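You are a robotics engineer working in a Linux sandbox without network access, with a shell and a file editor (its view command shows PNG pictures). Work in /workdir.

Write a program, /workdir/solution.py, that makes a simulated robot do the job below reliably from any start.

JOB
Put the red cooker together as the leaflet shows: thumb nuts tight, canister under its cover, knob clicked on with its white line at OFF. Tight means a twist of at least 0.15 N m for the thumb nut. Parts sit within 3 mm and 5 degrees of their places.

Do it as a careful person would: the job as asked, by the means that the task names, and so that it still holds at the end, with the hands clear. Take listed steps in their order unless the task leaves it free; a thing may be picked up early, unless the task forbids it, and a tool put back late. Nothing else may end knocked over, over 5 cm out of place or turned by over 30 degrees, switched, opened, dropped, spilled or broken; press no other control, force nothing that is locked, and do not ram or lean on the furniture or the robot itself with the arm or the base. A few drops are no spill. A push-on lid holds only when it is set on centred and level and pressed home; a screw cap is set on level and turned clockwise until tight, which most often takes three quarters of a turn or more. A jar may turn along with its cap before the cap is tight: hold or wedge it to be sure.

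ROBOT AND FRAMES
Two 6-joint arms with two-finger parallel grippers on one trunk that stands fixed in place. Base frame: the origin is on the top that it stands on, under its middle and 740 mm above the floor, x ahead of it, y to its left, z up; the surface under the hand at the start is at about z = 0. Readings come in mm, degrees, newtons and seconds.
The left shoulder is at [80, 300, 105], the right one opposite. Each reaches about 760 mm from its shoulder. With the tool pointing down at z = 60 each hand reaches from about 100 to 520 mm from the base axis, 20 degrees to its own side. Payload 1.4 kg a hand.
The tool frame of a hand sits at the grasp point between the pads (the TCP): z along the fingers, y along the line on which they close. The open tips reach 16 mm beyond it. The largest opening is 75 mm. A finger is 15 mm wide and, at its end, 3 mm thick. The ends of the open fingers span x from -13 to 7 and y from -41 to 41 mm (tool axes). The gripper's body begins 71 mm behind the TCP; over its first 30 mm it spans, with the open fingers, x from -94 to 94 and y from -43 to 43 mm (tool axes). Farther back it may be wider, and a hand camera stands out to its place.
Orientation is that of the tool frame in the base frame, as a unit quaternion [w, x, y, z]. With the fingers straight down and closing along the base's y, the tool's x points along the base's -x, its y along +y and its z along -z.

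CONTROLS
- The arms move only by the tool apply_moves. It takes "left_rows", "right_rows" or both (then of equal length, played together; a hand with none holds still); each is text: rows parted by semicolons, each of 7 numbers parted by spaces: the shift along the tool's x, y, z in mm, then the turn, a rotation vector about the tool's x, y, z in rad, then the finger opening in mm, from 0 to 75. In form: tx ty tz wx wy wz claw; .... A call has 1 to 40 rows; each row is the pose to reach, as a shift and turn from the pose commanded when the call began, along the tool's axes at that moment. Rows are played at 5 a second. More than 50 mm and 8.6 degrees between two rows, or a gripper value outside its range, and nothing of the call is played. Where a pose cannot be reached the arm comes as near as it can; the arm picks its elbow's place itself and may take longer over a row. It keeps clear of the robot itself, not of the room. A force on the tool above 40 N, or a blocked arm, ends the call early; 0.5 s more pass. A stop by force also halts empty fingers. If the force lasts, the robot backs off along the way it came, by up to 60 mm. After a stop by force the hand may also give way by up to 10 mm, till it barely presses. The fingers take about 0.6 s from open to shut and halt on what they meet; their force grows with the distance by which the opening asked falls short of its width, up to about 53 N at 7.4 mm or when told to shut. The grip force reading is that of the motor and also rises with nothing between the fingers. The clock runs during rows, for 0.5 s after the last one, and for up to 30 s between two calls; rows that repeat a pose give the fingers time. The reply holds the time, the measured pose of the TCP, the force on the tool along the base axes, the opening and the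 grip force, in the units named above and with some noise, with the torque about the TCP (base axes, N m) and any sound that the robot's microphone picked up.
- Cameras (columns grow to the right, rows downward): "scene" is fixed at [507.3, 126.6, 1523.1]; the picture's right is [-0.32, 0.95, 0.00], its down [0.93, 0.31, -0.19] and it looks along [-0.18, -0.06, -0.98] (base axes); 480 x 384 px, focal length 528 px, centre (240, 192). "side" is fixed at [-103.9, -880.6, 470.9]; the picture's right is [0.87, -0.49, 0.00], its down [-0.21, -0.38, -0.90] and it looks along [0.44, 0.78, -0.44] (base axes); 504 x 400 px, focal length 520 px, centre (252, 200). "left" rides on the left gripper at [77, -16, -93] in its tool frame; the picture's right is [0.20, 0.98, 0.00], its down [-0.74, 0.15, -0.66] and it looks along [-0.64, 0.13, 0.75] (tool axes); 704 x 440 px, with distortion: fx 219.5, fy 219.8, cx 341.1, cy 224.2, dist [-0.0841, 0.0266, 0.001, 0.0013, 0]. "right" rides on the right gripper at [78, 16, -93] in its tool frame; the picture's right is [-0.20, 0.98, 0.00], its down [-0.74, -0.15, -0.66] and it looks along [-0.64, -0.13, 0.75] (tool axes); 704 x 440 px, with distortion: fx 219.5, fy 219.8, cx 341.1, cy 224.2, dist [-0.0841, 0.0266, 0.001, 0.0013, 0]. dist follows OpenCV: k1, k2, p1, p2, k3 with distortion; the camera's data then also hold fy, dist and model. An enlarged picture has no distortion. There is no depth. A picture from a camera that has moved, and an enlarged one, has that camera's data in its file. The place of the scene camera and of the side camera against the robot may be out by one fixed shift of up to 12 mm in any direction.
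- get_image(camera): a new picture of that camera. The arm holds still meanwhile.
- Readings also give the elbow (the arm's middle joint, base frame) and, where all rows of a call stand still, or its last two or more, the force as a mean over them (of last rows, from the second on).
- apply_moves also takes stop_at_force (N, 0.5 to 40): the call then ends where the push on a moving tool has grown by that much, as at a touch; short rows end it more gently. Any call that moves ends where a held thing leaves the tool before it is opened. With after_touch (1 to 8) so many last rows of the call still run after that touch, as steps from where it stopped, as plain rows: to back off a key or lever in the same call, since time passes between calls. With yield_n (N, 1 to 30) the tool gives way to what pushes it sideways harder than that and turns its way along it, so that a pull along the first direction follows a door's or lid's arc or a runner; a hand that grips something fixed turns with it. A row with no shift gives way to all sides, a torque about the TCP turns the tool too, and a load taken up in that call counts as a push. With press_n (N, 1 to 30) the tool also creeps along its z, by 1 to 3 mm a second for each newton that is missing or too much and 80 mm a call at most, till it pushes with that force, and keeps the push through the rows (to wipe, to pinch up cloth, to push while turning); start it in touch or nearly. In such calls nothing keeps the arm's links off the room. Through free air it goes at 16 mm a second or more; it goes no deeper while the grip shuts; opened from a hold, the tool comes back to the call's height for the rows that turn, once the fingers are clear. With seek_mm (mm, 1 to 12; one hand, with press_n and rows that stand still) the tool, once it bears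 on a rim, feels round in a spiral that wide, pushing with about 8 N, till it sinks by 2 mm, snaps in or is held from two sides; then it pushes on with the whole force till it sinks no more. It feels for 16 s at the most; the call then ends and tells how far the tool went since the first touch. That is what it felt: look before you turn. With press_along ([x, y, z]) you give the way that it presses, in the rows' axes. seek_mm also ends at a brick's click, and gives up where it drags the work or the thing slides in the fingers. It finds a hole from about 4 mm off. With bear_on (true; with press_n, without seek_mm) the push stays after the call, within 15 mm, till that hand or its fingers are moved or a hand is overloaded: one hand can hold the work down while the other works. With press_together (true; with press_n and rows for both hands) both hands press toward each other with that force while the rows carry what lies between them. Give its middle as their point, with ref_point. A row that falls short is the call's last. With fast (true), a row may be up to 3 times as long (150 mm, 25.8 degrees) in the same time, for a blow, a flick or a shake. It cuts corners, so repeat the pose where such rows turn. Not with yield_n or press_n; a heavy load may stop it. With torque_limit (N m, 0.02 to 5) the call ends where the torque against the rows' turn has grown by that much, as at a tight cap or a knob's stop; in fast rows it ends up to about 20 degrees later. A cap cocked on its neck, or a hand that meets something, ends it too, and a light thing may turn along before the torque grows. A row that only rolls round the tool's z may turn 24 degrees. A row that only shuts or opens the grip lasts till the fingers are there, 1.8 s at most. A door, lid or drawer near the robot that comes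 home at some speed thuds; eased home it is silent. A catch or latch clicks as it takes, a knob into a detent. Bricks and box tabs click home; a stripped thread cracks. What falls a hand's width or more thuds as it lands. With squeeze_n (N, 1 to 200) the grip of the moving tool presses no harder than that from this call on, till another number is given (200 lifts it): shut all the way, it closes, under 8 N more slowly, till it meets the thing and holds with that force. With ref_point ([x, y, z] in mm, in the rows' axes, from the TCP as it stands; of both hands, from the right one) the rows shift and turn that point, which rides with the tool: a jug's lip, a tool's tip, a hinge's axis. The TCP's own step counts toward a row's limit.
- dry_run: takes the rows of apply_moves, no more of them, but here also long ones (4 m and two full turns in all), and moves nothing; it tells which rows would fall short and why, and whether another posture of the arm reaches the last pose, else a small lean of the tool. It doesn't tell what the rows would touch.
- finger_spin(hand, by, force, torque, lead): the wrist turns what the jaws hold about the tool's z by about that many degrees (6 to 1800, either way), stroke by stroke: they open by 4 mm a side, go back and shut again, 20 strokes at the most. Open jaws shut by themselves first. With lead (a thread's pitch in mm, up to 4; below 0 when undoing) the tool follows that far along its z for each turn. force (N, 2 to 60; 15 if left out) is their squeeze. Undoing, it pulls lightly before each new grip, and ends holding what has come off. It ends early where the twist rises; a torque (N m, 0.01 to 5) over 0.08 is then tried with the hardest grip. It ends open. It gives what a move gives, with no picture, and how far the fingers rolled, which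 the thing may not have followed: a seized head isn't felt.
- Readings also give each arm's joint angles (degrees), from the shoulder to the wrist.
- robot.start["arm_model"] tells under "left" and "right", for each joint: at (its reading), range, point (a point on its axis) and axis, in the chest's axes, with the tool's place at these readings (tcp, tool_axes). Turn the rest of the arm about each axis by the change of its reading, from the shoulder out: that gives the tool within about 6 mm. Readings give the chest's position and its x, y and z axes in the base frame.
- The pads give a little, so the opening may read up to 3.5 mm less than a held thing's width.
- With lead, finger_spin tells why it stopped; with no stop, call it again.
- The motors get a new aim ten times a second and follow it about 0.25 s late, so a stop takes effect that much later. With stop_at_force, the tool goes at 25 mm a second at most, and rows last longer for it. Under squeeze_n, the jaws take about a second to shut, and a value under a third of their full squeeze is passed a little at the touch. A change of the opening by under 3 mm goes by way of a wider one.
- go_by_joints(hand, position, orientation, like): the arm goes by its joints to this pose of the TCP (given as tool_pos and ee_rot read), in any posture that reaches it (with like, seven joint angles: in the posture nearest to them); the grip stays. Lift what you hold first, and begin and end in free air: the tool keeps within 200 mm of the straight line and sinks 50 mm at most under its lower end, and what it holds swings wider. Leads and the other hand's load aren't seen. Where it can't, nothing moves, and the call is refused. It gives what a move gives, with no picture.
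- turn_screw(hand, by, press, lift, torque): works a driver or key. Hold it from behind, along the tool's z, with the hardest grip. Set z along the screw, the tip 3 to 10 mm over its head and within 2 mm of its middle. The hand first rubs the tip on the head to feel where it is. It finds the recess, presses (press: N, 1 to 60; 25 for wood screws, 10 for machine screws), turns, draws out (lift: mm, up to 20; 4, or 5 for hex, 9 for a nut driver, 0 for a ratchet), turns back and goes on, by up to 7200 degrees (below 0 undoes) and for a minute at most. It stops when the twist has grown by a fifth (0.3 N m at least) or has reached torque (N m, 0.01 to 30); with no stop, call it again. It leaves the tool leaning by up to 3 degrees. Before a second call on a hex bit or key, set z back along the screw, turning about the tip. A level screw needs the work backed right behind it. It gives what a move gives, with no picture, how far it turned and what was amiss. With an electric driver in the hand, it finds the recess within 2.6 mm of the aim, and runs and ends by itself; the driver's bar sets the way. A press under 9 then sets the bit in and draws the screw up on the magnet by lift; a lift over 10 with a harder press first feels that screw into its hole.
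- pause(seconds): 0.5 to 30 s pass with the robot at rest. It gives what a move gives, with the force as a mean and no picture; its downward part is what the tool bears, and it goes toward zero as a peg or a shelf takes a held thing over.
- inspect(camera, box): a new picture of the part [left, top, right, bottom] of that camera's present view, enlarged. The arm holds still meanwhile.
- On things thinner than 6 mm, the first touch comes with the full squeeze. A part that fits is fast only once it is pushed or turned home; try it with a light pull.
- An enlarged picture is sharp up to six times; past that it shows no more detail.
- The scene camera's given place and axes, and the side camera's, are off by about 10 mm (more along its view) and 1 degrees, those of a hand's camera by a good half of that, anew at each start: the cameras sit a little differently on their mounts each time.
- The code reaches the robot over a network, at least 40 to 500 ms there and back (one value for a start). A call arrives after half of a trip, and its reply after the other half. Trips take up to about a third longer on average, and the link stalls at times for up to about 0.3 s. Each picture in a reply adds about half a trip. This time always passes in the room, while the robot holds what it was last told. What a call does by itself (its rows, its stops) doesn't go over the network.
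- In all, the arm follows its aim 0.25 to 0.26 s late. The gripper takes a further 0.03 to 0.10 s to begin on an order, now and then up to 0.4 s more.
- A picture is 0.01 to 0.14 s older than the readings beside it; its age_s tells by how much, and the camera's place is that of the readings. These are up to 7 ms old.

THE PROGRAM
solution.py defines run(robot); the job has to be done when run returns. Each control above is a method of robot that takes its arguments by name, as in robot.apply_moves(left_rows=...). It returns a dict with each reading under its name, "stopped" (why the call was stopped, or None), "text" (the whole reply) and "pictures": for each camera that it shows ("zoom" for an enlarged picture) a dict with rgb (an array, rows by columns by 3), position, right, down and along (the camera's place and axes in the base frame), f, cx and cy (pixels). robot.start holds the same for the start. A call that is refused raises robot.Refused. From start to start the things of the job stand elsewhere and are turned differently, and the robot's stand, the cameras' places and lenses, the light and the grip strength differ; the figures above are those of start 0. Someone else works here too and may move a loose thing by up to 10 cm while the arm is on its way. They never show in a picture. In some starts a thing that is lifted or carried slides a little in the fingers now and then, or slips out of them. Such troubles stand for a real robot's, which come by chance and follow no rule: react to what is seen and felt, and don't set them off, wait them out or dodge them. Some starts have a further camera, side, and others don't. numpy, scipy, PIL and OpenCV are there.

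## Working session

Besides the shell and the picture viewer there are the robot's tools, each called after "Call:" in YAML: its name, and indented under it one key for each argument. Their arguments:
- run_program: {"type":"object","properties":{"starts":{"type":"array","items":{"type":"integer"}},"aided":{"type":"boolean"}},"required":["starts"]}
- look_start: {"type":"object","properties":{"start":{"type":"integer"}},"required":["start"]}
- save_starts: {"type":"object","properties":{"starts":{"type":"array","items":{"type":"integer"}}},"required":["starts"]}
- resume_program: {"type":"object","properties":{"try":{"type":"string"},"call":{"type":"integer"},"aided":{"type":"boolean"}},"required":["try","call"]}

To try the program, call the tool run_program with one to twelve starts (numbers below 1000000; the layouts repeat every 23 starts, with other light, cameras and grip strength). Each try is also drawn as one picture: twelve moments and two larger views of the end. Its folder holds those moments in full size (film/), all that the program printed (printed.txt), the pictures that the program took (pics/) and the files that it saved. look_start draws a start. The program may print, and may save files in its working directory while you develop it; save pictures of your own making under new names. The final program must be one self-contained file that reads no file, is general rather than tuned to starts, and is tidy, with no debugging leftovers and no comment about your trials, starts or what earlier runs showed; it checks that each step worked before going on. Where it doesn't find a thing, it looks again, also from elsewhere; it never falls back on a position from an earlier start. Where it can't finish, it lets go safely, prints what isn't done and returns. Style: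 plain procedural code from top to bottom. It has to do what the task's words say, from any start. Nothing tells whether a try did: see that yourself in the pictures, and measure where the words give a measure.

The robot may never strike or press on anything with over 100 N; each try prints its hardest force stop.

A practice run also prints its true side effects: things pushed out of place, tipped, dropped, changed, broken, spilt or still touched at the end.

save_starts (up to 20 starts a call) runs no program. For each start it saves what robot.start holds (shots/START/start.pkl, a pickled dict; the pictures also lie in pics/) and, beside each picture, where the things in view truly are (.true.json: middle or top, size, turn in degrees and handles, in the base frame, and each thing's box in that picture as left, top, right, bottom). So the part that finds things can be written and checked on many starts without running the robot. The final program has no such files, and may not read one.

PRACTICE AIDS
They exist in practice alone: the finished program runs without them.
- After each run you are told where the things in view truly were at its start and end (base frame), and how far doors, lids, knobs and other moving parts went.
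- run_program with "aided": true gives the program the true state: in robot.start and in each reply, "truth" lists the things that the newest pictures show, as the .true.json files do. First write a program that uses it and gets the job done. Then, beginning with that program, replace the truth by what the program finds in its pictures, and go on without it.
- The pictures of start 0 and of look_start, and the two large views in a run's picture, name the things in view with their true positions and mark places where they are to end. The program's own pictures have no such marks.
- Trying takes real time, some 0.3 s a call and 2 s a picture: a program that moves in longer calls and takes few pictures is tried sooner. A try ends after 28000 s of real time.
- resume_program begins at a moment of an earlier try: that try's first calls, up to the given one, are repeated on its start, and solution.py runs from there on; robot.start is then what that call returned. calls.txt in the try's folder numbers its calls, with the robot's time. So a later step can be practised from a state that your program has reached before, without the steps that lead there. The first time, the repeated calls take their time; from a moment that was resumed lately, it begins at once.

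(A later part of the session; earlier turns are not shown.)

```bash
cd /workdir && wc -l src/*.py dev/*.py && cat build.sh && cat src/j_job.py
```

```text
   209 src/a_geom.py
   122 src/b_fit.py
   142 src/c_parts.py
   105 src/d_arm.py
   109 src/e_room.py
   186 src/f_move.py
   192 src/g_look.py
   159 src/h_survey.py
   166 src/i_plan.py
   390 src/j_job.py
   101 dev/ba.py
    72 dev/dv.py
    24 dev/e1.py
    36 dev/e2.py
    34 dev/e3.py
    30 dev/e4.py
    13 dev/e5.py
    24 dev/e6.py
    20 dev/ed.py
    22 dev/f1.py
    22 dev/f10.py
    19 dev/f2.py
    20 dev/f3.py
     6 dev/f4.py
    38 dev/f5.py
    10 dev/f6.py
    18 dev/f7.py
    14 dev/f8.py
    43 dev/f9.py
     7 dev/g1.py
    35 dev/g2.py
     7 dev/g3.py
    15 dev/g4.py
    29 dev/h1.py
    14 dev/h2.py
    16 dev/h3.py
    16 dev/h4.py
    27 dev/k1.py
     9 dev/k2.py
    13 dev/k3.py
    22 dev/m1.py
    16 dev/m2.py
    29 dev/m3.py
    11 dev/m4.py
     5 dev/m5.py
    13 dev/m6.py
    19 dev/m7.py
    15 dev/mont.py
    18 dev/ov.py
   423 dev/p1.py
    45 dev/p2.py
    85 dev/p3.py
    45 dev/s1.py
    50 dev/x0.py
    36 dev/x1.py
    34 dev/x2.py
    18 dev/xl.py
   103 dev/z_debug.py
  3521 total
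#!/bin/bash
# build.sh final | build.sh [run call [experiment.py]]
cd /workdir; cat src/[a-y]_*.py > solution.py
[ "$1" = final ] && exit
cat dev/z_debug.py >> solution.py
if [ -n "$2" ]; then echo "RESUME = ('$1', $2)" >> solution.py; else echo "RESUME = None" >> solution.py; fi
[ -n "$3" ] && cat dev/xl.py dev/$3 >> solution.py
python3 -c "import solution"


# ---------------------------------------------------------------- close looks

def level(T, kind):
    """The pose set upright about the part's middle."""
    return shift(*carry(T, kind.middle)) @ turn(2, yaw_of(T)) @ shift(*-kind.middle)


def unrolled(T):
    """A canister's pose, rolled about its axis until its z points up as far as it can."""
    return T @ turn(1, np.degrees(np.arctan2(T[2, 0], T[2, 2])))


def look_at(arm, thing, reach):
    """Find a thing's pose with a hand's camera, within reach mm of where it is thought to be."""
    kind, centre = thing.kind, shift(*thing.kind.middle)
    view = snap(arm, carry(thing.T, kind.corners), reach + 4)
    swings = [EYE]
    if reach > 6:
        swings += [shift(z=7), shift(z=-7), *[turn(2, b) @ turn(0, 16) @ turn(2, -b) for b in range(0, 360, 60)]]
        swings += [turn(2, a) for a in (-8, -3, 3, 8) if kind.period != ROUND]
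        swings += [D @ turn(2, 180) for D in swings if kind.period == 360]
    guesses = [thing.T @ centre @ D @ inv(centre) for D in swings]
    m, behind = showing(kind, thing.T), [t for t in (cell.cooker, *mounted()) if t is not thing]
    fit = sight(view, m, guesses, reach, stiffness(reach, 8), behind, keep=len(guesses) // 3 + 2)
    if kind is CANISTER:
        fit.T = unrolled(fit.T)
    if tilt_of(fit.T) < 25:
        upright = sight(view, m, [level(fit.T, kind)], 2, stiffness(5, (0.7, 0.7, 5)), behind, keep=1)
        fit = upright if upright.score > fit.score - 0.05 else fit
    if fit.score < 0.38:
        raise Setback(f'the {kind.name} is not where it was')
    thing.T = fit.T


def holds(arm):
    return max(arm.width - 5, 1.2) < finger_gap(arm) < arm.width + 3


def look_in_hand(arm, also=np.zeros((0, 3))):
    """Find how the held thing lies in the fingers. Gives the picture, which also takes in the further points."""
    kind, pads, behind = arm.held.kind, tool(arm) @ shift(z=9.5), [cell.cooker, *mounted()]
    if not holds(arm):
        raise Setback(f'the {kind.name} is not in the fingers')
    view = snap(arm, np.r_[carry(tool(arm) @ arm.grip, kind.corners), also], 8)
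    guesses = [pads @ turn(1, a) @ shift(z=-9.5) @ arm.grip for a in (0, -5, 5, -12, 12)]
    slid = sight(view, kind.shape, guesses, 8, stiffness(4, 4), behind)
    kept = sight(view, kind.shape, [tool(arm) @ arm.first_grip], 1, stiffness(0.6, 0.5), behind, keep=0)
    fit = slid if slid.score > kept.score + 0.05 else kept
    if fit.score < 0.25:
        raise Setback(f'the {kind.name} does not lie in the fingers as it should')
    if kind is CANISTER:
        fit.T = guesses[0] @ unrolled(inv(guesses[0]) @ fit.T)
    arm.grip = inv(tool(arm)) @ fit.T
    if fit is slid:
        arm.first_grip = arm.grip
    return view


def in_pan(points):
    return abs(points[..., :2]).max(-1) < 106


def look_at_cooker(arm, seat, reach, screen):
    """Find the cooker's pose as this arm has it in its present posture, past the thing that screens the seat."""
    m = assembly()
    if mounted():
        m = portion(m, lambda points: in_pan(points) == in_pan(seat[:3, 3]))
    view = snap(arm, carry(cell.cooker.T, m.points), 5)
    depth = 1.5 if screen.kind is PAN else reach / 2
    guesses = [cell.cooker.T @ seat @ shift(z=h) for h in (0, -depth, depth)]
    fit = sight(view, moved(m, inv(seat)), guesses, reach, stiffness((reach, reach, depth), (0.5, 0.5, 1)), [screen])
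    if fit.score < 0.25:
        raise Setback('the cooker is not where it was')
    set_cooker(fit.T @ inv(seat))


def look_at_seat(arm, seat, reach):
    """Find the held thing and the cooker, and then, close up, the very feature that is to take the thing."""
    thing, kind = arm.held, arm.held.kind
    look_at_cooker(arm, seat, reach, thing)
    view = look_in_hand(arm, carry(cell.cooker.T @ seat, kind.corners))
    if kind.radius < 50:
        guide = next(t for t in (cell.cooker, *mounted()) if t.kind is kind.guide)
        m = moved(guide.kind.shape, inv(cell.cooker.T @ seat) @ guide.T)
        m = portion(m, lambda points: norm(points[:, :2]) < kind.radius)
        fit = sight(view, m, [cell.cooker.T @ seat], 1, stiffness((1.2, 1.2, 0.05), 0.02),
                    [t for t in (thing, *mounted()) if t is not guide], keep=0)
        set_cooker(fit.T @ inv(seat))


def off_seat(kind, T, seat):
    """How far a part at pose T is from its seat: sideways, upward at its highest corner, and in degrees."""
    D = inv(cell.cooker.T @ seat) @ T
    twist = 0 if kind.period == ROUND else wrap(yaw_of(D), kind.period)
    D = unrolled(D) if kind is CANISTER else D
    return np.array([norm((carry(D, kind.middle) - kind.middle)[:2]), (carry(D, kind.corners) - kind.corners)[:, 2].max(),
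                     np.hypot(twist, tilt_of(D))])


# ---------------------------------------------------------------- picking up and putting down

def sink(arm, goal, step, push, steer=False):
    """Lower the tool onto a pose in steps, until it is there or lags by push mm. Gives the height that is left."""
    height = left = tool(arm)[2, 3] - goal[2, 3]
    while left > 0.6 and left - height < push:
        height = max(height - step, min(height - 2, 0))
        miss = glide(arm, shift(z=height) @ goal, 4)
        left = height - miss[2]
        if steer and miss[2] > -2:
            make_up(arm, miss * [0.7, 0.7, 0])
    return left


def rise(arm, height):
    """Go straight up, as far as the joints allow."""
    start = tool(arm)
    follow(arm, [above(arm, start, h) for h in np.linspace(0, height, int(height / 5) + 2)[1:]], 10)


def pick(plan):
    arm, thing, kind = plan.arm, plan.thing, plan.thing.kind
    depth = carry(thing.T, kind.corners)[:, 2].max() - carry(thing.T @ plan.grip, [0, 0, 16])[2]
    settle(arm, pose_at(arm, above(arm, thing.T @ plan.grip, min(depth, 20) + 8)))
    look_at(arm, thing, 5)
    if sink(arm, thing.T @ plan.grip, 8, 4, steer=True) > 5:
        raise Setback(f'the fingers do not get round the {kind.name}')
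    set_gap(arm, 0, squeeze_n=200)
    grip = inv(tool(arm)) @ thing.T
    pinch = grip @ plan.grip
    squared = shift(pinch[0, 3], 0, pinch[2, 3]) @ swing(pinch[:3, 1], EYE[1, :3]) @ shift(*-pinch[:3, 3]) @ grip
    arm.held, arm.width, arm.grip, arm.first_grip, thing.place = thing, plan.width, squared, squared, None
    if not holds(arm):
        raise Setback(f'the fingers missed the {kind.name}')
    rise(arm, lift_of(kind, thing.T) + 15)
    look_in_hand(arm)


def best_spin(plan):
    """Which of the ways to set the held thing at the plan's end suits the hand best."""
    arm = plan.arm
    for grip in inv(arm.grip), plan.grip:
        cost, end = put_costs(arm, plan.thing, plan.end, plan.seated, (plan.tipped @ grip)[None], np.array([arm.width]))
        if cost[0] < np.inf:
            return inv(plan.end) @ end[0]
    raise Setback(f'there is no room to put the {plan.thing.kind.name} down')


def let_go(arm):
    thing = arm.held
    thing.T = tool(arm) @ arm.grip
    set_gap(arm, arm.width + thing.kind.play)
    arm.held = None


def set_down(plan):
    arm = plan.arm
    end = plan.end @ best_spin(plan) @ plan.tipped
    travel(arm, hover(arm, end @ inv(arm.grip), 34))
    look_in_hand(arm)
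    goal = end @ inv(arm.grip)
    settle(arm, shift(z=16) @ goal)
    sink(arm, shift(z=-12) @ goal, 4, 3.5)
    let_go(arm)
    rise(arm, 40)


# ---------------------------------------------------------------- fitting a part

THREAD = 6.3
TIGHT = 0.24
NUDGES = [(0, 0), (0, 0), (-1.2, 0), (1.2, 0), (0, 1.2), (0, -1.2), (-2.4, 0), (2.4, 0)]


def engage(arm, seat):
    """Lower the held thing into its seat. Where it stays on the rim, lift it and try again a little aside."""
    thing, kind = arm.held, arm.held.kind
    rest = THREAD if kind is NUT or kind is KNOB else 0

    def goal(height):
        return shift(z=height) @ cell.cooker.T @ seat @ inv(arm.grip)

    travel(arm, hover(arm, goal(0), 50 if kind is PAN else kind.peek + 16))
    look_at_seat(arm, seat, 10)
    for along, across in NUDGES:
        settle(arm, pose_at(arm, above(arm, goal(0), kind.peek)))
        look_at_seat(arm, seat, 3)
        nudge = shift(*carry(turn(2, yaw_of(tool(arm) @ turn(1, 180))), [along, across, 0]))
        swoop(arm, nudge @ goal(kind.entry + 2.5), 0.45 if kind.radius < 50 else 0.7)
        sink(arm, nudge @ goal(rest - 2), 6, 3.5)
        look_at_cooker(arm, seat, 4, thing)
        look_in_hand(arm)
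        if (off_seat(kind, tool(arm) @ arm.grip, seat) < [5, rest + 0.55 * (kind.entry - rest), 6]).all():
            return
        rise(arm, kind.peek - 4)
    raise Setback(f'the {kind.name} does not go into its place')


def twist_on(arm):
    """The torque with which the work holds against a clockwise turn."""
    return cell.reply[arm.name + '_moment'][2]


def stroke_range(arm, nut, seat, grip):
    """The angles about the stud, from the first to the last, through which the hand can turn a nut."""
    packed = obstacles(without=[nut])

    def fits(a):
        T = cell.cooker.T @ seat @ turn(2, a) @ grip
        return strain(arm, T, 8) + crowding(arm, T, 26 + NUT.play, packed) < 7

    first = last = 0
    for _ in range(10):
        last -= 15 * (first - last < 150 and fits(last - 15))
        first += 15 * (first - last < 150 and fits(first + 15))
    return first, min(last, first - 30)


def screw(arm, seat, grip):
    """Run the held nut down its stud, stroke by stroke with a light grip, and tighten it with a hard one."""
    nut, upright = arm.held, cell.cooker.T @ seat
    first, last = stroke_range(arm, nut, seat, grip)
    centres = {a: (tool(arm) @ arm.grip)[:3, 3] for a in (first, last)}

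    def pose(a):
        centre = centres[last] + (centres[first] - centres[last]) * (a - last) / (first - last)
        return shift(*centre - upright[:3, 3]) @ upright @ turn(2, a)

    def sweep(a, b, gap, wait, hold=grip, **options):
        arm.gap = gap
        way = [pose(c) @ hold for c in [a] * wait + list(np.linspace(a, b, int(abs(b - a) / 15.1) + 2)[1:]) + [b]]
        if not follow(arm, joints_at(arm, np.array(way)), 60, fast=True, **options):
            raise Setback(f'the {arm.name} arm was held up')
        return way[-1][:3, 3] - tool(arm)[:3, 3]

    def find_centre(a):
        nut.T = pose(a)
        look_at(arm, nut, 6)
        centres[a] = middle_of(nut) - NUT.middle

    sweep(0, last, 0, 0, inv(arm.grip))
    let_go(arm)
    idle, wide = [0.08], arm.gap
    for stroke in range(int(360 * (THREAD + 3) / (first - last)) + 4):
        if stroke % 4 == 0:
            set_gap(arm, wide)
            find_centre(last)
        miss = sweep(last, first, wide, 3)
        make_up(arm, 0.8 * miss)
        if stroke % 4 == 0:
            find_centre(first)
        if stroke % 4 == 0 or norm(miss) > 2:
            sweep(first, first, wide, 0)
        sweep(first, first - 2.5, 0, 3, squeeze_n=200)
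        a, twists = first - 2.5, [twist_on(arm) - np.median(idle)]
        while 0.08 < twists[-1] < TIGHT and len(twists) < 14:
            sweep(a, a - 1.2, 0, 0)
            a -= 1.2
            twists.append(twist_on(arm) - np.median(idle))
        if twists[-1] >= TIGHT or (len(twists) == 14 and np.median(twists[7:]) > 0.18):
            set_gap(arm, wide)
            return
        idle.append(min(twist_on(arm), 0.16))
        sweep(a, last, 0, 0, squeeze_n=18)
    raise Setback('the thumb nut does not come tight')


def click_on(arm):
    """Press the held knob down its spindle until it clicks."""
    start = tool(arm)
    for depth in range(3, 31, 3):
        if not follow(arm, straight(arm, shift(z=-depth) @ start, 3), 3) or 'click' in cell.reply['text']:
            break
        print('press', depth, tool(arm)[:3, 3] - start[:3, 3], cell.reply[arm.name + '_force'])
    glide(arm, tool(arm))


def insert(plan):
    """Fit the held thing, let go of it and see that it sits as it should."""
    arm, thing, kind = plan.arm, plan.thing, plan.thing.kind
    seat = plan.seat @ best_spin(plan)
    engage(arm, seat)
    if kind is KNOB:
        click_on(arm)
    if kind is NUT:
        screw(arm, seat, plan.grip)
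    else:
        let_go(arm)
    rise(arm, 45 if kind is CANISTER else 28)
    thing.T = cell.cooker.T @ seat
    look_at_cooker(arm, seat, 5, thing)
    thing.T = cell.cooker.T @ seat
    look_at(arm, thing, 5)
    if (off_seat(kind, thing.T, seat) > [3 + kind.radius / 100, min(0.6 * kind.entry, 2 + kind.radius / 20), 4]).any():
        raise Setback(f'the {kind.name} does not sit in its place')
    thing.place = seat


def move_part(kind, seats):
    """Take one part to its seat, or to a better place on the way there."""
    set_cooker(shift(*cell.cooker.T[:2, 3]) @ turn(2, yaw_of(cell.cooker.T)))
    if not loose(kind):
        raise Setback(f'no {kind.name} is to be seen')
    plan = plan_step(kind, seats)
    if plan.cost == np.inf:
        raise Setback(f'no hand can bring the {kind.name} to its place')
    arm, thing = plan.arm, plan.thing
    thing.T = plan.start
    park(other(arm))
    arm.gap = wide_gap(plan.width)
    travel(arm, hover(arm, thing.T @ plan.grip, 55))
    look_at(arm, thing, 20)
    if norm((thing.T - plan.start)[:3, 3]) < 12 and angle_of(inv(thing.T) @ plan.start) < 8:
        pick(plan)
        insert(plan) if plan.seated else set_down(plan)


def stow(arm):
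    """Set down what a hand still holds, on the free spot that suits it best."""
    thing, grips = arm.held, inv(arm.grip)[None]
    spots = sorted(free_spots(thing), key=lambda T: grip_costs(arm, thing.kind, T, grips, 15)[0][0])[:20]
    costs = [put_costs(arm, thing, T, False, grips, np.array([arm.width]))[0][0] for T in [thing.T, *spots]]
    end = [thing.T, *spots][np.argmin(costs)]
    set_down(Record(arm=arm, thing=thing, end=end, tipped=EYE, grip=grips[0], seated=False))


def clear_hands():
    """Empty both hands and lift them clear."""
    ask('pause', seconds=1)
    for arm in cell.arms:
        if arm.held and holds(arm):
            rise(arm, 30)
            stow(arm)
        elif tool(arm)[2, 2] < -0.4:
            arm.held = None
            set_gap(arm, max(arm.gap, finger_gap(arm) + 8))
            rise(arm, 40)


def do_step(kind, seats):
    """Fill the seats. After a setback, clear the hands and look for the loose parts anew."""
    upset = False
    for _ in range(5 * len(seats) + 6):
        try:
            if upset:
                clear_hands()
            if upset or missing(kind):
                survey()
            upset = False
            move_part(kind, seats)
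        except Setback as setback:
            print(f'Setback: {setback}.')
            upset = True
            for arm in cell.arms:
                arm.failures.append(tool(arm))
        if all(holder_of(kind, seat) for seat in seats):
            return True
    return False


def wake(robot):
    cell.robot, cell.lenses = robot, robot.start['pictures']
    cell.arms = [make_arm('left', 1), make_arm('right', -1)]
    cell.things, cell.fixtures, cell.cooker, cell.bare = [], [], None, np.zeros(PLAN.shape[:2], bool)
    cell.scene = cell.given_scene = make_view(cell.lenses['scene']).T
    take_readings(robot.start)
    for arm in cell.arms:
        arm.mount = arm.seen_mount = arm.given_mount = inv(read_pose(robot.start, arm)) @ make_view(cell.lenses[arm.name]).T
        start_afresh(arm)


def get_ready():
    """Find the cooker and the parts, and calibrate the cameras and arms against the cooker."""
    survey()
    view = snap(None, carry(cell.cooker.T, COOKER.corners), 30)
    sightings = [(view, sight(view, COOKER.shape, [cell.cooker.T], 8, stiffness(25, 1.5)))]
    for arm in cell.arms[::-1]:
        park(other(arm))
        sightings = calibrate(arm, sightings)
    survey()


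def run(robot):
    wake(robot)
    get_ready()
    for kind, seats in STEPS:
        do_step(kind, seats)
    for arm in cell.arms:
        park(arm)
```

```bash
cd /workdir && cat src/h_survey.py src/i_plan.py
```

```text
# ---------------------------------------------------------------- finding the parts

PITCH = 3.0
PLAN = np.stack(np.meshgrid(np.arange(10, 760, PITCH), np.arange(-750, 900, PITCH), 12, indexing='ij'), -1)[:, :, 0]
PARTS = [PAN, COVER, CANISTER, RING, NUT, CAP, KNOB, PRONG, BASE]


def plan_index(points):
    index = ((points[:, :2] - PLAN[0, 0, :2]) / PITCH).round().astype(int)
    return tuple(np.clip(index, 0, np.array(PLAN.shape[:2]) - 1).T)


def blurred(layer, mm):
    return cv2.GaussianBlur(layer.astype(np.float32), (0, 0), mm / PITCH)


def table_colour(rgb):
    grey = rgb[np.ptp(rgb, axis=-1) < 0.25 * rgb.max(-1)]
    return np.percentile(grey, 60, axis=0) + 1 if len(grey) else np.full(3, 170.0)


def plan_view(view):
    """The picture laid onto the table's plan, in shares of the table's colour, and where the plan is in plain sight."""
    seen = carry(inv(view.T), PLAN)
    pixels = project(view, seen)
    rgb = cv2.remap(view.rgb, pixels.astype(np.float32), None, cv2.INTER_LINEAR, borderMode=cv2.BORDER_REPLICATE)
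    shown = (pixels > 0).all(-1) & (pixels < view.size).all(-1) & (norm(seen) < 2 * view.T[2, 3])
    shown[shown] = ~hidden(view.screens, seen[shown], np.zeros(3))
    if cell.cooker:
        shown &= abs(PLAN[..., 1] - cell.middle) < 620
        shown[shown] = ~hidden(merge(leaflet(), footings()).hulls, PLAN[shown] - [0, 0, 8], view.T[:3, 3])
    return rgb / table_colour(rgb[shown]), shown


def painted(rgb, paint):
    """How surely each pixel has this paint, from 0 to 1."""
    r, g, b = np.moveaxis(rgb + 0.02, -1, 0)
    brightest, darkest = np.max([r, g, b], 0), np.min([r, g, b], 0)
    grey = darkest / brightest - 0.7
    excess = {'red': np.minimum(r - g, 2 * (r - 2 * g + b)) / r - 0.08,
              'brass': np.minimum(g - b, 2 * (2 * g - r - b)) / g - 0.1,
              'blue': (b - r) / b - 0.18,
              'black': np.minimum(0.85 - brightest, 2 * grey) * 0.6,
              'steel': np.minimum(brightest - 0.5, grey)}[paint]
    return np.clip(excess / 0.15, 0, 1).astype(np.float32)


def clues(rgb, shown, kind):
    """Points of the plan where a patch has a part's paint and size, the likeliest first."""
    layer = painted(rgb, kind.paint)
    if kind.paint == 'steel':
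        light = rgb.mean(-1)
        layer = np.minimum(10 * abs(blurred(light, 2) - blurred(light, 5)), 1) * cv2.erode(layer, np.ones((3, 3)))
    elif kind.radius < 50:
        layer = cv2.morphologyEx(layer, cv2.MORPH_TOPHAT, cv2.getStructuringElement(cv2.MORPH_ELLIPSE, (27, 27)))
    heat = blurred(layer * shown, 0.45 * kind.radius)
    peaks = (heat >= cv2.dilate(heat, np.ones((9, 9)))) & (heat > 0.08)
    return PLAN[peaks][np.argsort(-heat[peaks])]


def paint_share(view, kind, T):
    outline = cv2.convexHull(project(view, carry(inv(view.T) @ T, kind.corners)).astype(np.int32))
    inside = cv2.fillConvexPoly(np.zeros(view.rgb.shape[:2], np.uint8), outline, 1) > 0
    return painted(view.rgb[inside] / table_colour(view.rgb[~inside]), kind.paint).sum() / max(inside.sum(), 1)


def identify(arm, kind, clue):
    """Fit a part in each way it can lie to an enlarged picture of the clue. Gives the best score and pose."""
    eye = eye_of(arm)[:3, 3]

    def at_height(z):
        return eye + (clue - eye) * (z - eye[2]) / (clue[2] - eye[2])

    on_cooker = cell.cooker and (abs(carry(inv(cell.cooker.T), at_height(75)) - COOKER.middle)[:2] < [158, 120]).all()
    ground = FLOOR if on_cooker else 0 if kind is COOKER else BOARD / 2
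    view = snap(arm, clue[None], 1.3 * kind.radius + 15)
    reach, found = 0.3 * kind.radius + 9, []
    for rest in kind.rests:
        m = moved(showing(kind, rest), rest)
        start = shift(*at_height(ground + m.points[:, 2].mean())[:2], ground)
        yaws = np.arange(0, kind.period if tilt_of(rest) < 1 else 360, 15 if kind.radius < 35 else 7.5)
        lean = 8 if kind.radius < 35 else 1.5
        fit = sight(view, m, [start @ turn(2, a) for a in yaws], reach, stiffness((reach, reach, reach / 3), (lean, lean, 10)), keep=6)
        T = shift(*fit.T[:3, 3]) @ turn(2, yaw_of(fit.T)) @ rest
        screened = hidden(view.screens, carry(inv(view.T) @ T, kind.shape.points), np.zeros(3)).mean()
        if screened < (0.25 if kind.radius < 50 else 0.5) and paint_share(view, kind, T) > 0.25:
            found.append((fit.score - 0.05 * (tilt_of(rest) > 1), T))
    return max(found, key=lambda f: f[0], default=(0.0, EYE))


def missing(kind):
    return kind.count - sum(thing.kind is kind for thing in cell.things)


def search(arm, kinds, on_cooker=False):
    """Look over all that a camera shows for the things that are missing, and note where the table is bare."""
    view = snap(arm, carry(eye_of(arm), [[-170, -110, 100], [170, 110, 100]]))
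    rgb, shown = plan_view(view)
    light = blurred(rgb.mean(-1), 4)
    cell.bare |= shown & (np.hypot(*np.gradient(light)) < 0.01) & (painted(rgb, 'steel') > 0.5) & (light > 0.75)

    def strike_off(thing):
        outline = wrapped(placed_balls(thing.T, np.c_[thing.kind.corners, np.full(len(thing.kind.corners), 5)]))
        shown[shown] = ~hidden(outline.hulls, PLAN[shown] - [0, 0, 6], view.T[:3, 3])

    for thing in cell.things:
        if not (on_cooker and (thing.kind is COOKER or thing.kind is PAN)):
            strike_off(thing)
    for kind in filter(missing, kinds):
        for clue in clues(rgb, shown, kind)[:3 if kind.radius > 50 else 7 + missing(kind)]:
            if missing(kind) and shown[plan_index(clue[None])][0]:
                score, T = identify(arm, kind, clue)
                if score > kind.proof and all(norm(middle_of(t) - carry(T, kind.middle)) > 20 for t in cell.things):
                    cell.things.append(make_thing(kind, T))
                    strike_off(cell.things[-1])


def find_cooker():
    for bearing in 0, 40, -20:
        for arm in cell.arms:
            park(arm, [bearing])
        search(None, [COOKER])
        if cell.things:
            cell.cooker, cell.middle = cell.things[0], middle_of(cell.things[0])[1]
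            return
    raise Setback('the cooker is not to be seen')


def follow_cooker():
    """See with the scene camera whether the cooker has been moved."""
    view, m = snap(None, carry(cell.cooker.T, COOKER.corners), 60), assembly()
    trust = stiffness((100, 100, 1), (0.5, 0.5, 10))
    still = sight(view, m, [cell.cooker.T], 3, trust, keep=1)
    gone = sight(view, m, [cell.cooker.T @ turn(2, a) for a in range(-20, 21, 2)], 110, trust)
    if gone.score > still.score + 0.1:
        set_cooker(gone.T)


def survey():
    """Find all loose parts anew: with the scene camera while the arms make way in turn, then with the hand cameras."""
    cell.things, cell.bare[:] = [cell.cooker, *mounted()], False
    for count, bearings in enumerate(([-45, -25], [35], [0], [-80, 60])):
        if count < 2 or any(map(missing, PARTS)):
            for arm in cell.arms:
                park(arm, bearings)
            if count == 0:
                follow_cooker()
            search(None, PARTS, on_cooker=count == 3)
    for arm in cell.arms:
        for q in [np.array([bearing, *bend, 90, 0.0]) for bend in ((-25, 95, 82), (15, 45, 82)) for bearing in (-60, 0, 60)]:
            if any(map(missing, PARTS)) and min(room(arm, q, bulk(arm), obstacles(), alone=True)) > 20:
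                park(other(arm))
                travel(arm, q, 40)
                search(arm, PARTS, on_cooker=True)
    if not mounted():
        cell.fixtures = [hulls_at(solid(rect(-8, 32, -7, 7), -8, 16), t.T)[0] for t in loose(PRONG) if not toppled(t)]
        cell.fixtures += [hulls_at(solid(rect(-28, 28, -55, 55), -37, -12), t.T)[0] for t in loose(CANISTER)]


# ---------------------------------------------------------------- choosing hands and grips

def wide_gap(width):
    return np.minimum(75.0, width + 20)


def strain(arm, poses, rise):
    """How awkward each tool pose is, together with a straight rise from it. Infinite if out of reach."""
    q = joints_at(arm, np.stack([poses, shift(z=rise) @ poses]))
    spare = leeway(q).min(0) - [0, 0, 6, 0, 0, 2]
    cost = (np.maximum(0, 1 - spare / [10, 10, 30, 10, 10, 20]) ** 2).sum(-1) * 3 + ((q[0, ..., 4] - 90) / 45) ** 2
    for failed in arm.failures:
        cost = cost + 3 * np.exp(-(((poses - failed)[..., :2, :] * [3, 3, 3, 0.03]) ** 2).sum((-1, -2)))
    return np.where(spare.min(-1) > 1.5, cost + (poses[..., 2, 1] / 0.3) ** 2, np.inf)


def crowding(arm, T, gap, packed):
    """How tight a tool pose is for the arm. Infinite if it would touch anything."""
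    hand = hand_balls(arm.side, gap)
    outer, own = room(arm, joints_at(arm, T), hand, packed, alone=True)
    if outer < -1.5 or own < 0:
        return np.inf
    body = clearance(placed_balls(T, hand[hand[:, 2] < -40]), packed)
    return max(0, 1 - outer / 3) + 2 * max(0, 1 - body / 14) + max(0, 1 - own / 12)


def grip_costs(arm, kind, T, grips, rise, gaps=None, packed=None, sweep=0):
    """For each grip, the cost of holding a part at pose T with it, and the best of the poses that look like T.

    With a sweep, the hand also has to be able to turn the part clockwise by so many of its periods.
    """
    alike = T @ kind.spins
    poses = alike[:, None] @ grips
    costs = strain(arm, poses, rise)
    if packed is not None:
        for spin, grip in zip(*np.nonzero(np.isfinite(costs))):
            costs[spin, grip] += crowding(arm, poses[spin, grip], gaps[grip], packed)
    costs = np.max([np.roll(costs, k, 0) for k in range(sweep + 1)], 0)
    return costs.min(0), alike[costs.argmin(0)]


def lift_of(kind, T):
    """How far a part has to rise straight to come free."""
    return kind.entry + 10 if kind is PRONG or carry(T, kind.corners)[:, 2].max() > 70 else 12


def ground_under(kind, T):
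    """The plane of the table or board on which a part lies."""
    return np.array([[0, 0, 1, 2 - min(carry(T, kind.corners)[:, 2].min(), BOARD)]])


def pick_costs(arm, thing, T, grips, widths):
    kind = thing.kind
    packed = obstacles(without=[thing], extra=hulls_at(kind.shape, T) + [ground_under(kind, T)])
    return grip_costs(arm, kind, T, grips, lift_of(kind, T), wide_gap(widths), packed)


def put_costs(arm, thing, T, seated, grips, widths, gone=()):
    kind = thing.kind
    return grip_costs(arm, kind, T, grips, kind.entry + 9 if seated else 12, widths + kind.play,
                      obstacles([thing, *gone], [ground_under(kind, T)]), 3 if seated and kind is NUT else 0)


def plan_carry(thing, start, end, seated, gone=(), tip=0):
    """The best arm and grip to take a thing from start to end in one go, where it may arrive tipped by some degrees."""
    kind, plans = thing.kind, []
    tipped = shift(z=abs(tip) / 8) @ turn(1, tip)
    for arm in cell.arms:
        fit = np.isfinite(grip_costs(arm, kind, start, kind.grips, 0)[0] + grip_costs(arm, kind, end, tipped @ kind.grips, 0)[0])
        if fit.any():
            grips, widths = kind.grips[fit], kind.widths[fit]
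            picks, starts = pick_costs(arm, thing, start, grips, widths)
            costs = picks + put_costs(arm, thing, end, seated, tipped @ grips, widths, gone)[0] + kind.dislike[fit]
            k = costs.argmin()
            plans.append(Record(cost=costs[k] + (tip / 12) ** 2, thing=thing, arm=arm, start=starts[k], end=end,
                                tipped=tipped, grip=grips[k], width=widths[k], seated=seated, seat=None))
    return min(plans, key=lambda plan: plan.cost, default=Record(cost=np.inf))


def free_spots(thing):
    """Places on the table or on a board that were seen to be bare and are large enough for a thing."""
    kind, spots = thing.kind, []
    packed = obstacles(without=[thing])
    reach = np.r_[np.ptp(kind.corners, axis=0)[:2] / 2 + 12, 0]
    patch = np.stack(np.meshgrid(*[np.linspace(-r, r, int(r / 4) + 1) for r in reach]), -1).reshape(-1, 3)
    for x in range(130, 521, 30):
        for y in middle_of(cell.cooker)[1] + np.arange(-480, 481, 30):
            for yaw in range(0, kind.period, 45):
                T = shift(x, y) @ turn(2, yaw)
                balls = np.c_[carry(shift(z=12) @ T, patch), np.full(len(patch), 10)]
                if cell.bare[plan_index(balls)].all() and clearance(balls, packed) > 0:
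                    spots.append(shift(z=BOARD / 2 - kind.corners[:, 2].min()) @ T)
    return spots


def plan_relay(thing, goal):
    """The best way to a free spot from where either hand can take the thing on to the goal.

    A thing that lies on its side is set down near enough to upright to fall onto its foot.
    """
    kind, grips, widths = thing.kind, thing.kind.grips, thing.kind.widths

    def rough(T, tip):
        return np.array([grip_costs(arm, kind, T, turn(1, tip) @ grips, 15)[0] for arm in cell.arms]) + (tip / 12) ** 2

    picks = np.array([pick_costs(arm, thing, thing.T, grips, widths)[0] for arm in cell.arms]) + kind.dislike
    puts = np.array([put_costs(arm, thing, goal, True, grips, widths)[0] for arm in cell.arms]) + kind.dislike
    best, spots = Record(cost=np.inf), free_spots(thing)
    onward = [(puts + rough(T, 0)).min() + norm(T[:3, 3] - thing.T[:3, 3]) / 1000 for T in spots]
    for tip in (12, -12, 24, -24) if toppled(thing) else (0,):
        low = carry(turn(1, tip), grips[:, :3, 0])[:, 2]
        usable = np.where((low > -0.72) & (low < 0.56), picks, np.inf)
        hopes = [(usable + rough(T, tip)).min() + rest for T, rest in zip(spots, onward)]
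        for rank, k in enumerate(np.argsort(hopes)[:25]):
            if hopes[k] + 0.1 * rank + 0.3 >= best.cost:
                break
            plan = plan_carry(thing, thing.T, spots[k], False, tip=tip)
            plan.cost += plan_carry(thing, spots[k], goal, True).cost + norm(spots[k][:3, 3] - thing.T[:3, 3]) / 1000
            best = min(best, plan, key=lambda p: p.cost)
    best.cost += 2
    return best


def plan_prongs(seats):
    """The first move of the cheapest series that fills the sockets. A prong may go from socket to socket."""
    prongs = [thing for thing in cell.things if thing.kind is PRONG]
    holders = [holder_of(PRONG, seat) for seat in seats] + [thing for thing in prongs if thing.place is None]
    poses = [thing.T if thing else cell.cooker.T @ seats[k] for k, thing in enumerate(holders)]
    moves, done = {}, set()
    queue = [(0.0, [bool(thing) for thing in holders], [])]
    best = (sum(queue[0][1][:4]), 0.0, [])
    while queue:
        cost, filled, series = heapq.heappop(queue)
        best = max(best, (sum(filled[:4]), -cost, series))
        if tuple(filled) in done:
            continue
        done.add(tuple(filled))
        for a in np.flatnonzero(filled):
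            for b in np.flatnonzero(np.logical_not(filled[:4])):
                if (a, b) not in moves:
                    moves[a, b] = plan_carry(holders[a] or make_thing(PRONG, poses[a]), poses[a], poses[b], True, [holders[b]])
                if moves[a, b].cost < np.inf:
                    after = [(full and k != a) or k == b for k, full in enumerate(filled)]
                    heapq.heappush(queue, (cost + moves[a, b].cost + 2, after, series + [(a, b)]))
    if not best[2]:
        return Record(cost=np.inf)
    plan = moves[best[2][0]]
    plan.seat = seats[best[2][0][1]]
    return plan


def plan_step(kind, seats):
    """The next move that brings a loose part to an empty seat, or nearer to it."""
    if kind is PRONG:
        return plan_prongs(seats)
    plans = []
    pairs = [(thing, seat) for thing in loose(kind) for seat in seats if not holder_of(kind, seat)]
    for thing, seat in pairs:
        plans.append(plan_carry(thing, thing.T, cell.cooker.T @ seat, True))
        plans[-1].seat = seat
    if min(plan.cost for plan in plans) > 3:
        thing, seat = pairs[0]
        plans.append(plan_relay(thing, cell.cooker.T @ seat))
    return min(plans, key=lambda plan: plan.cost)
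```

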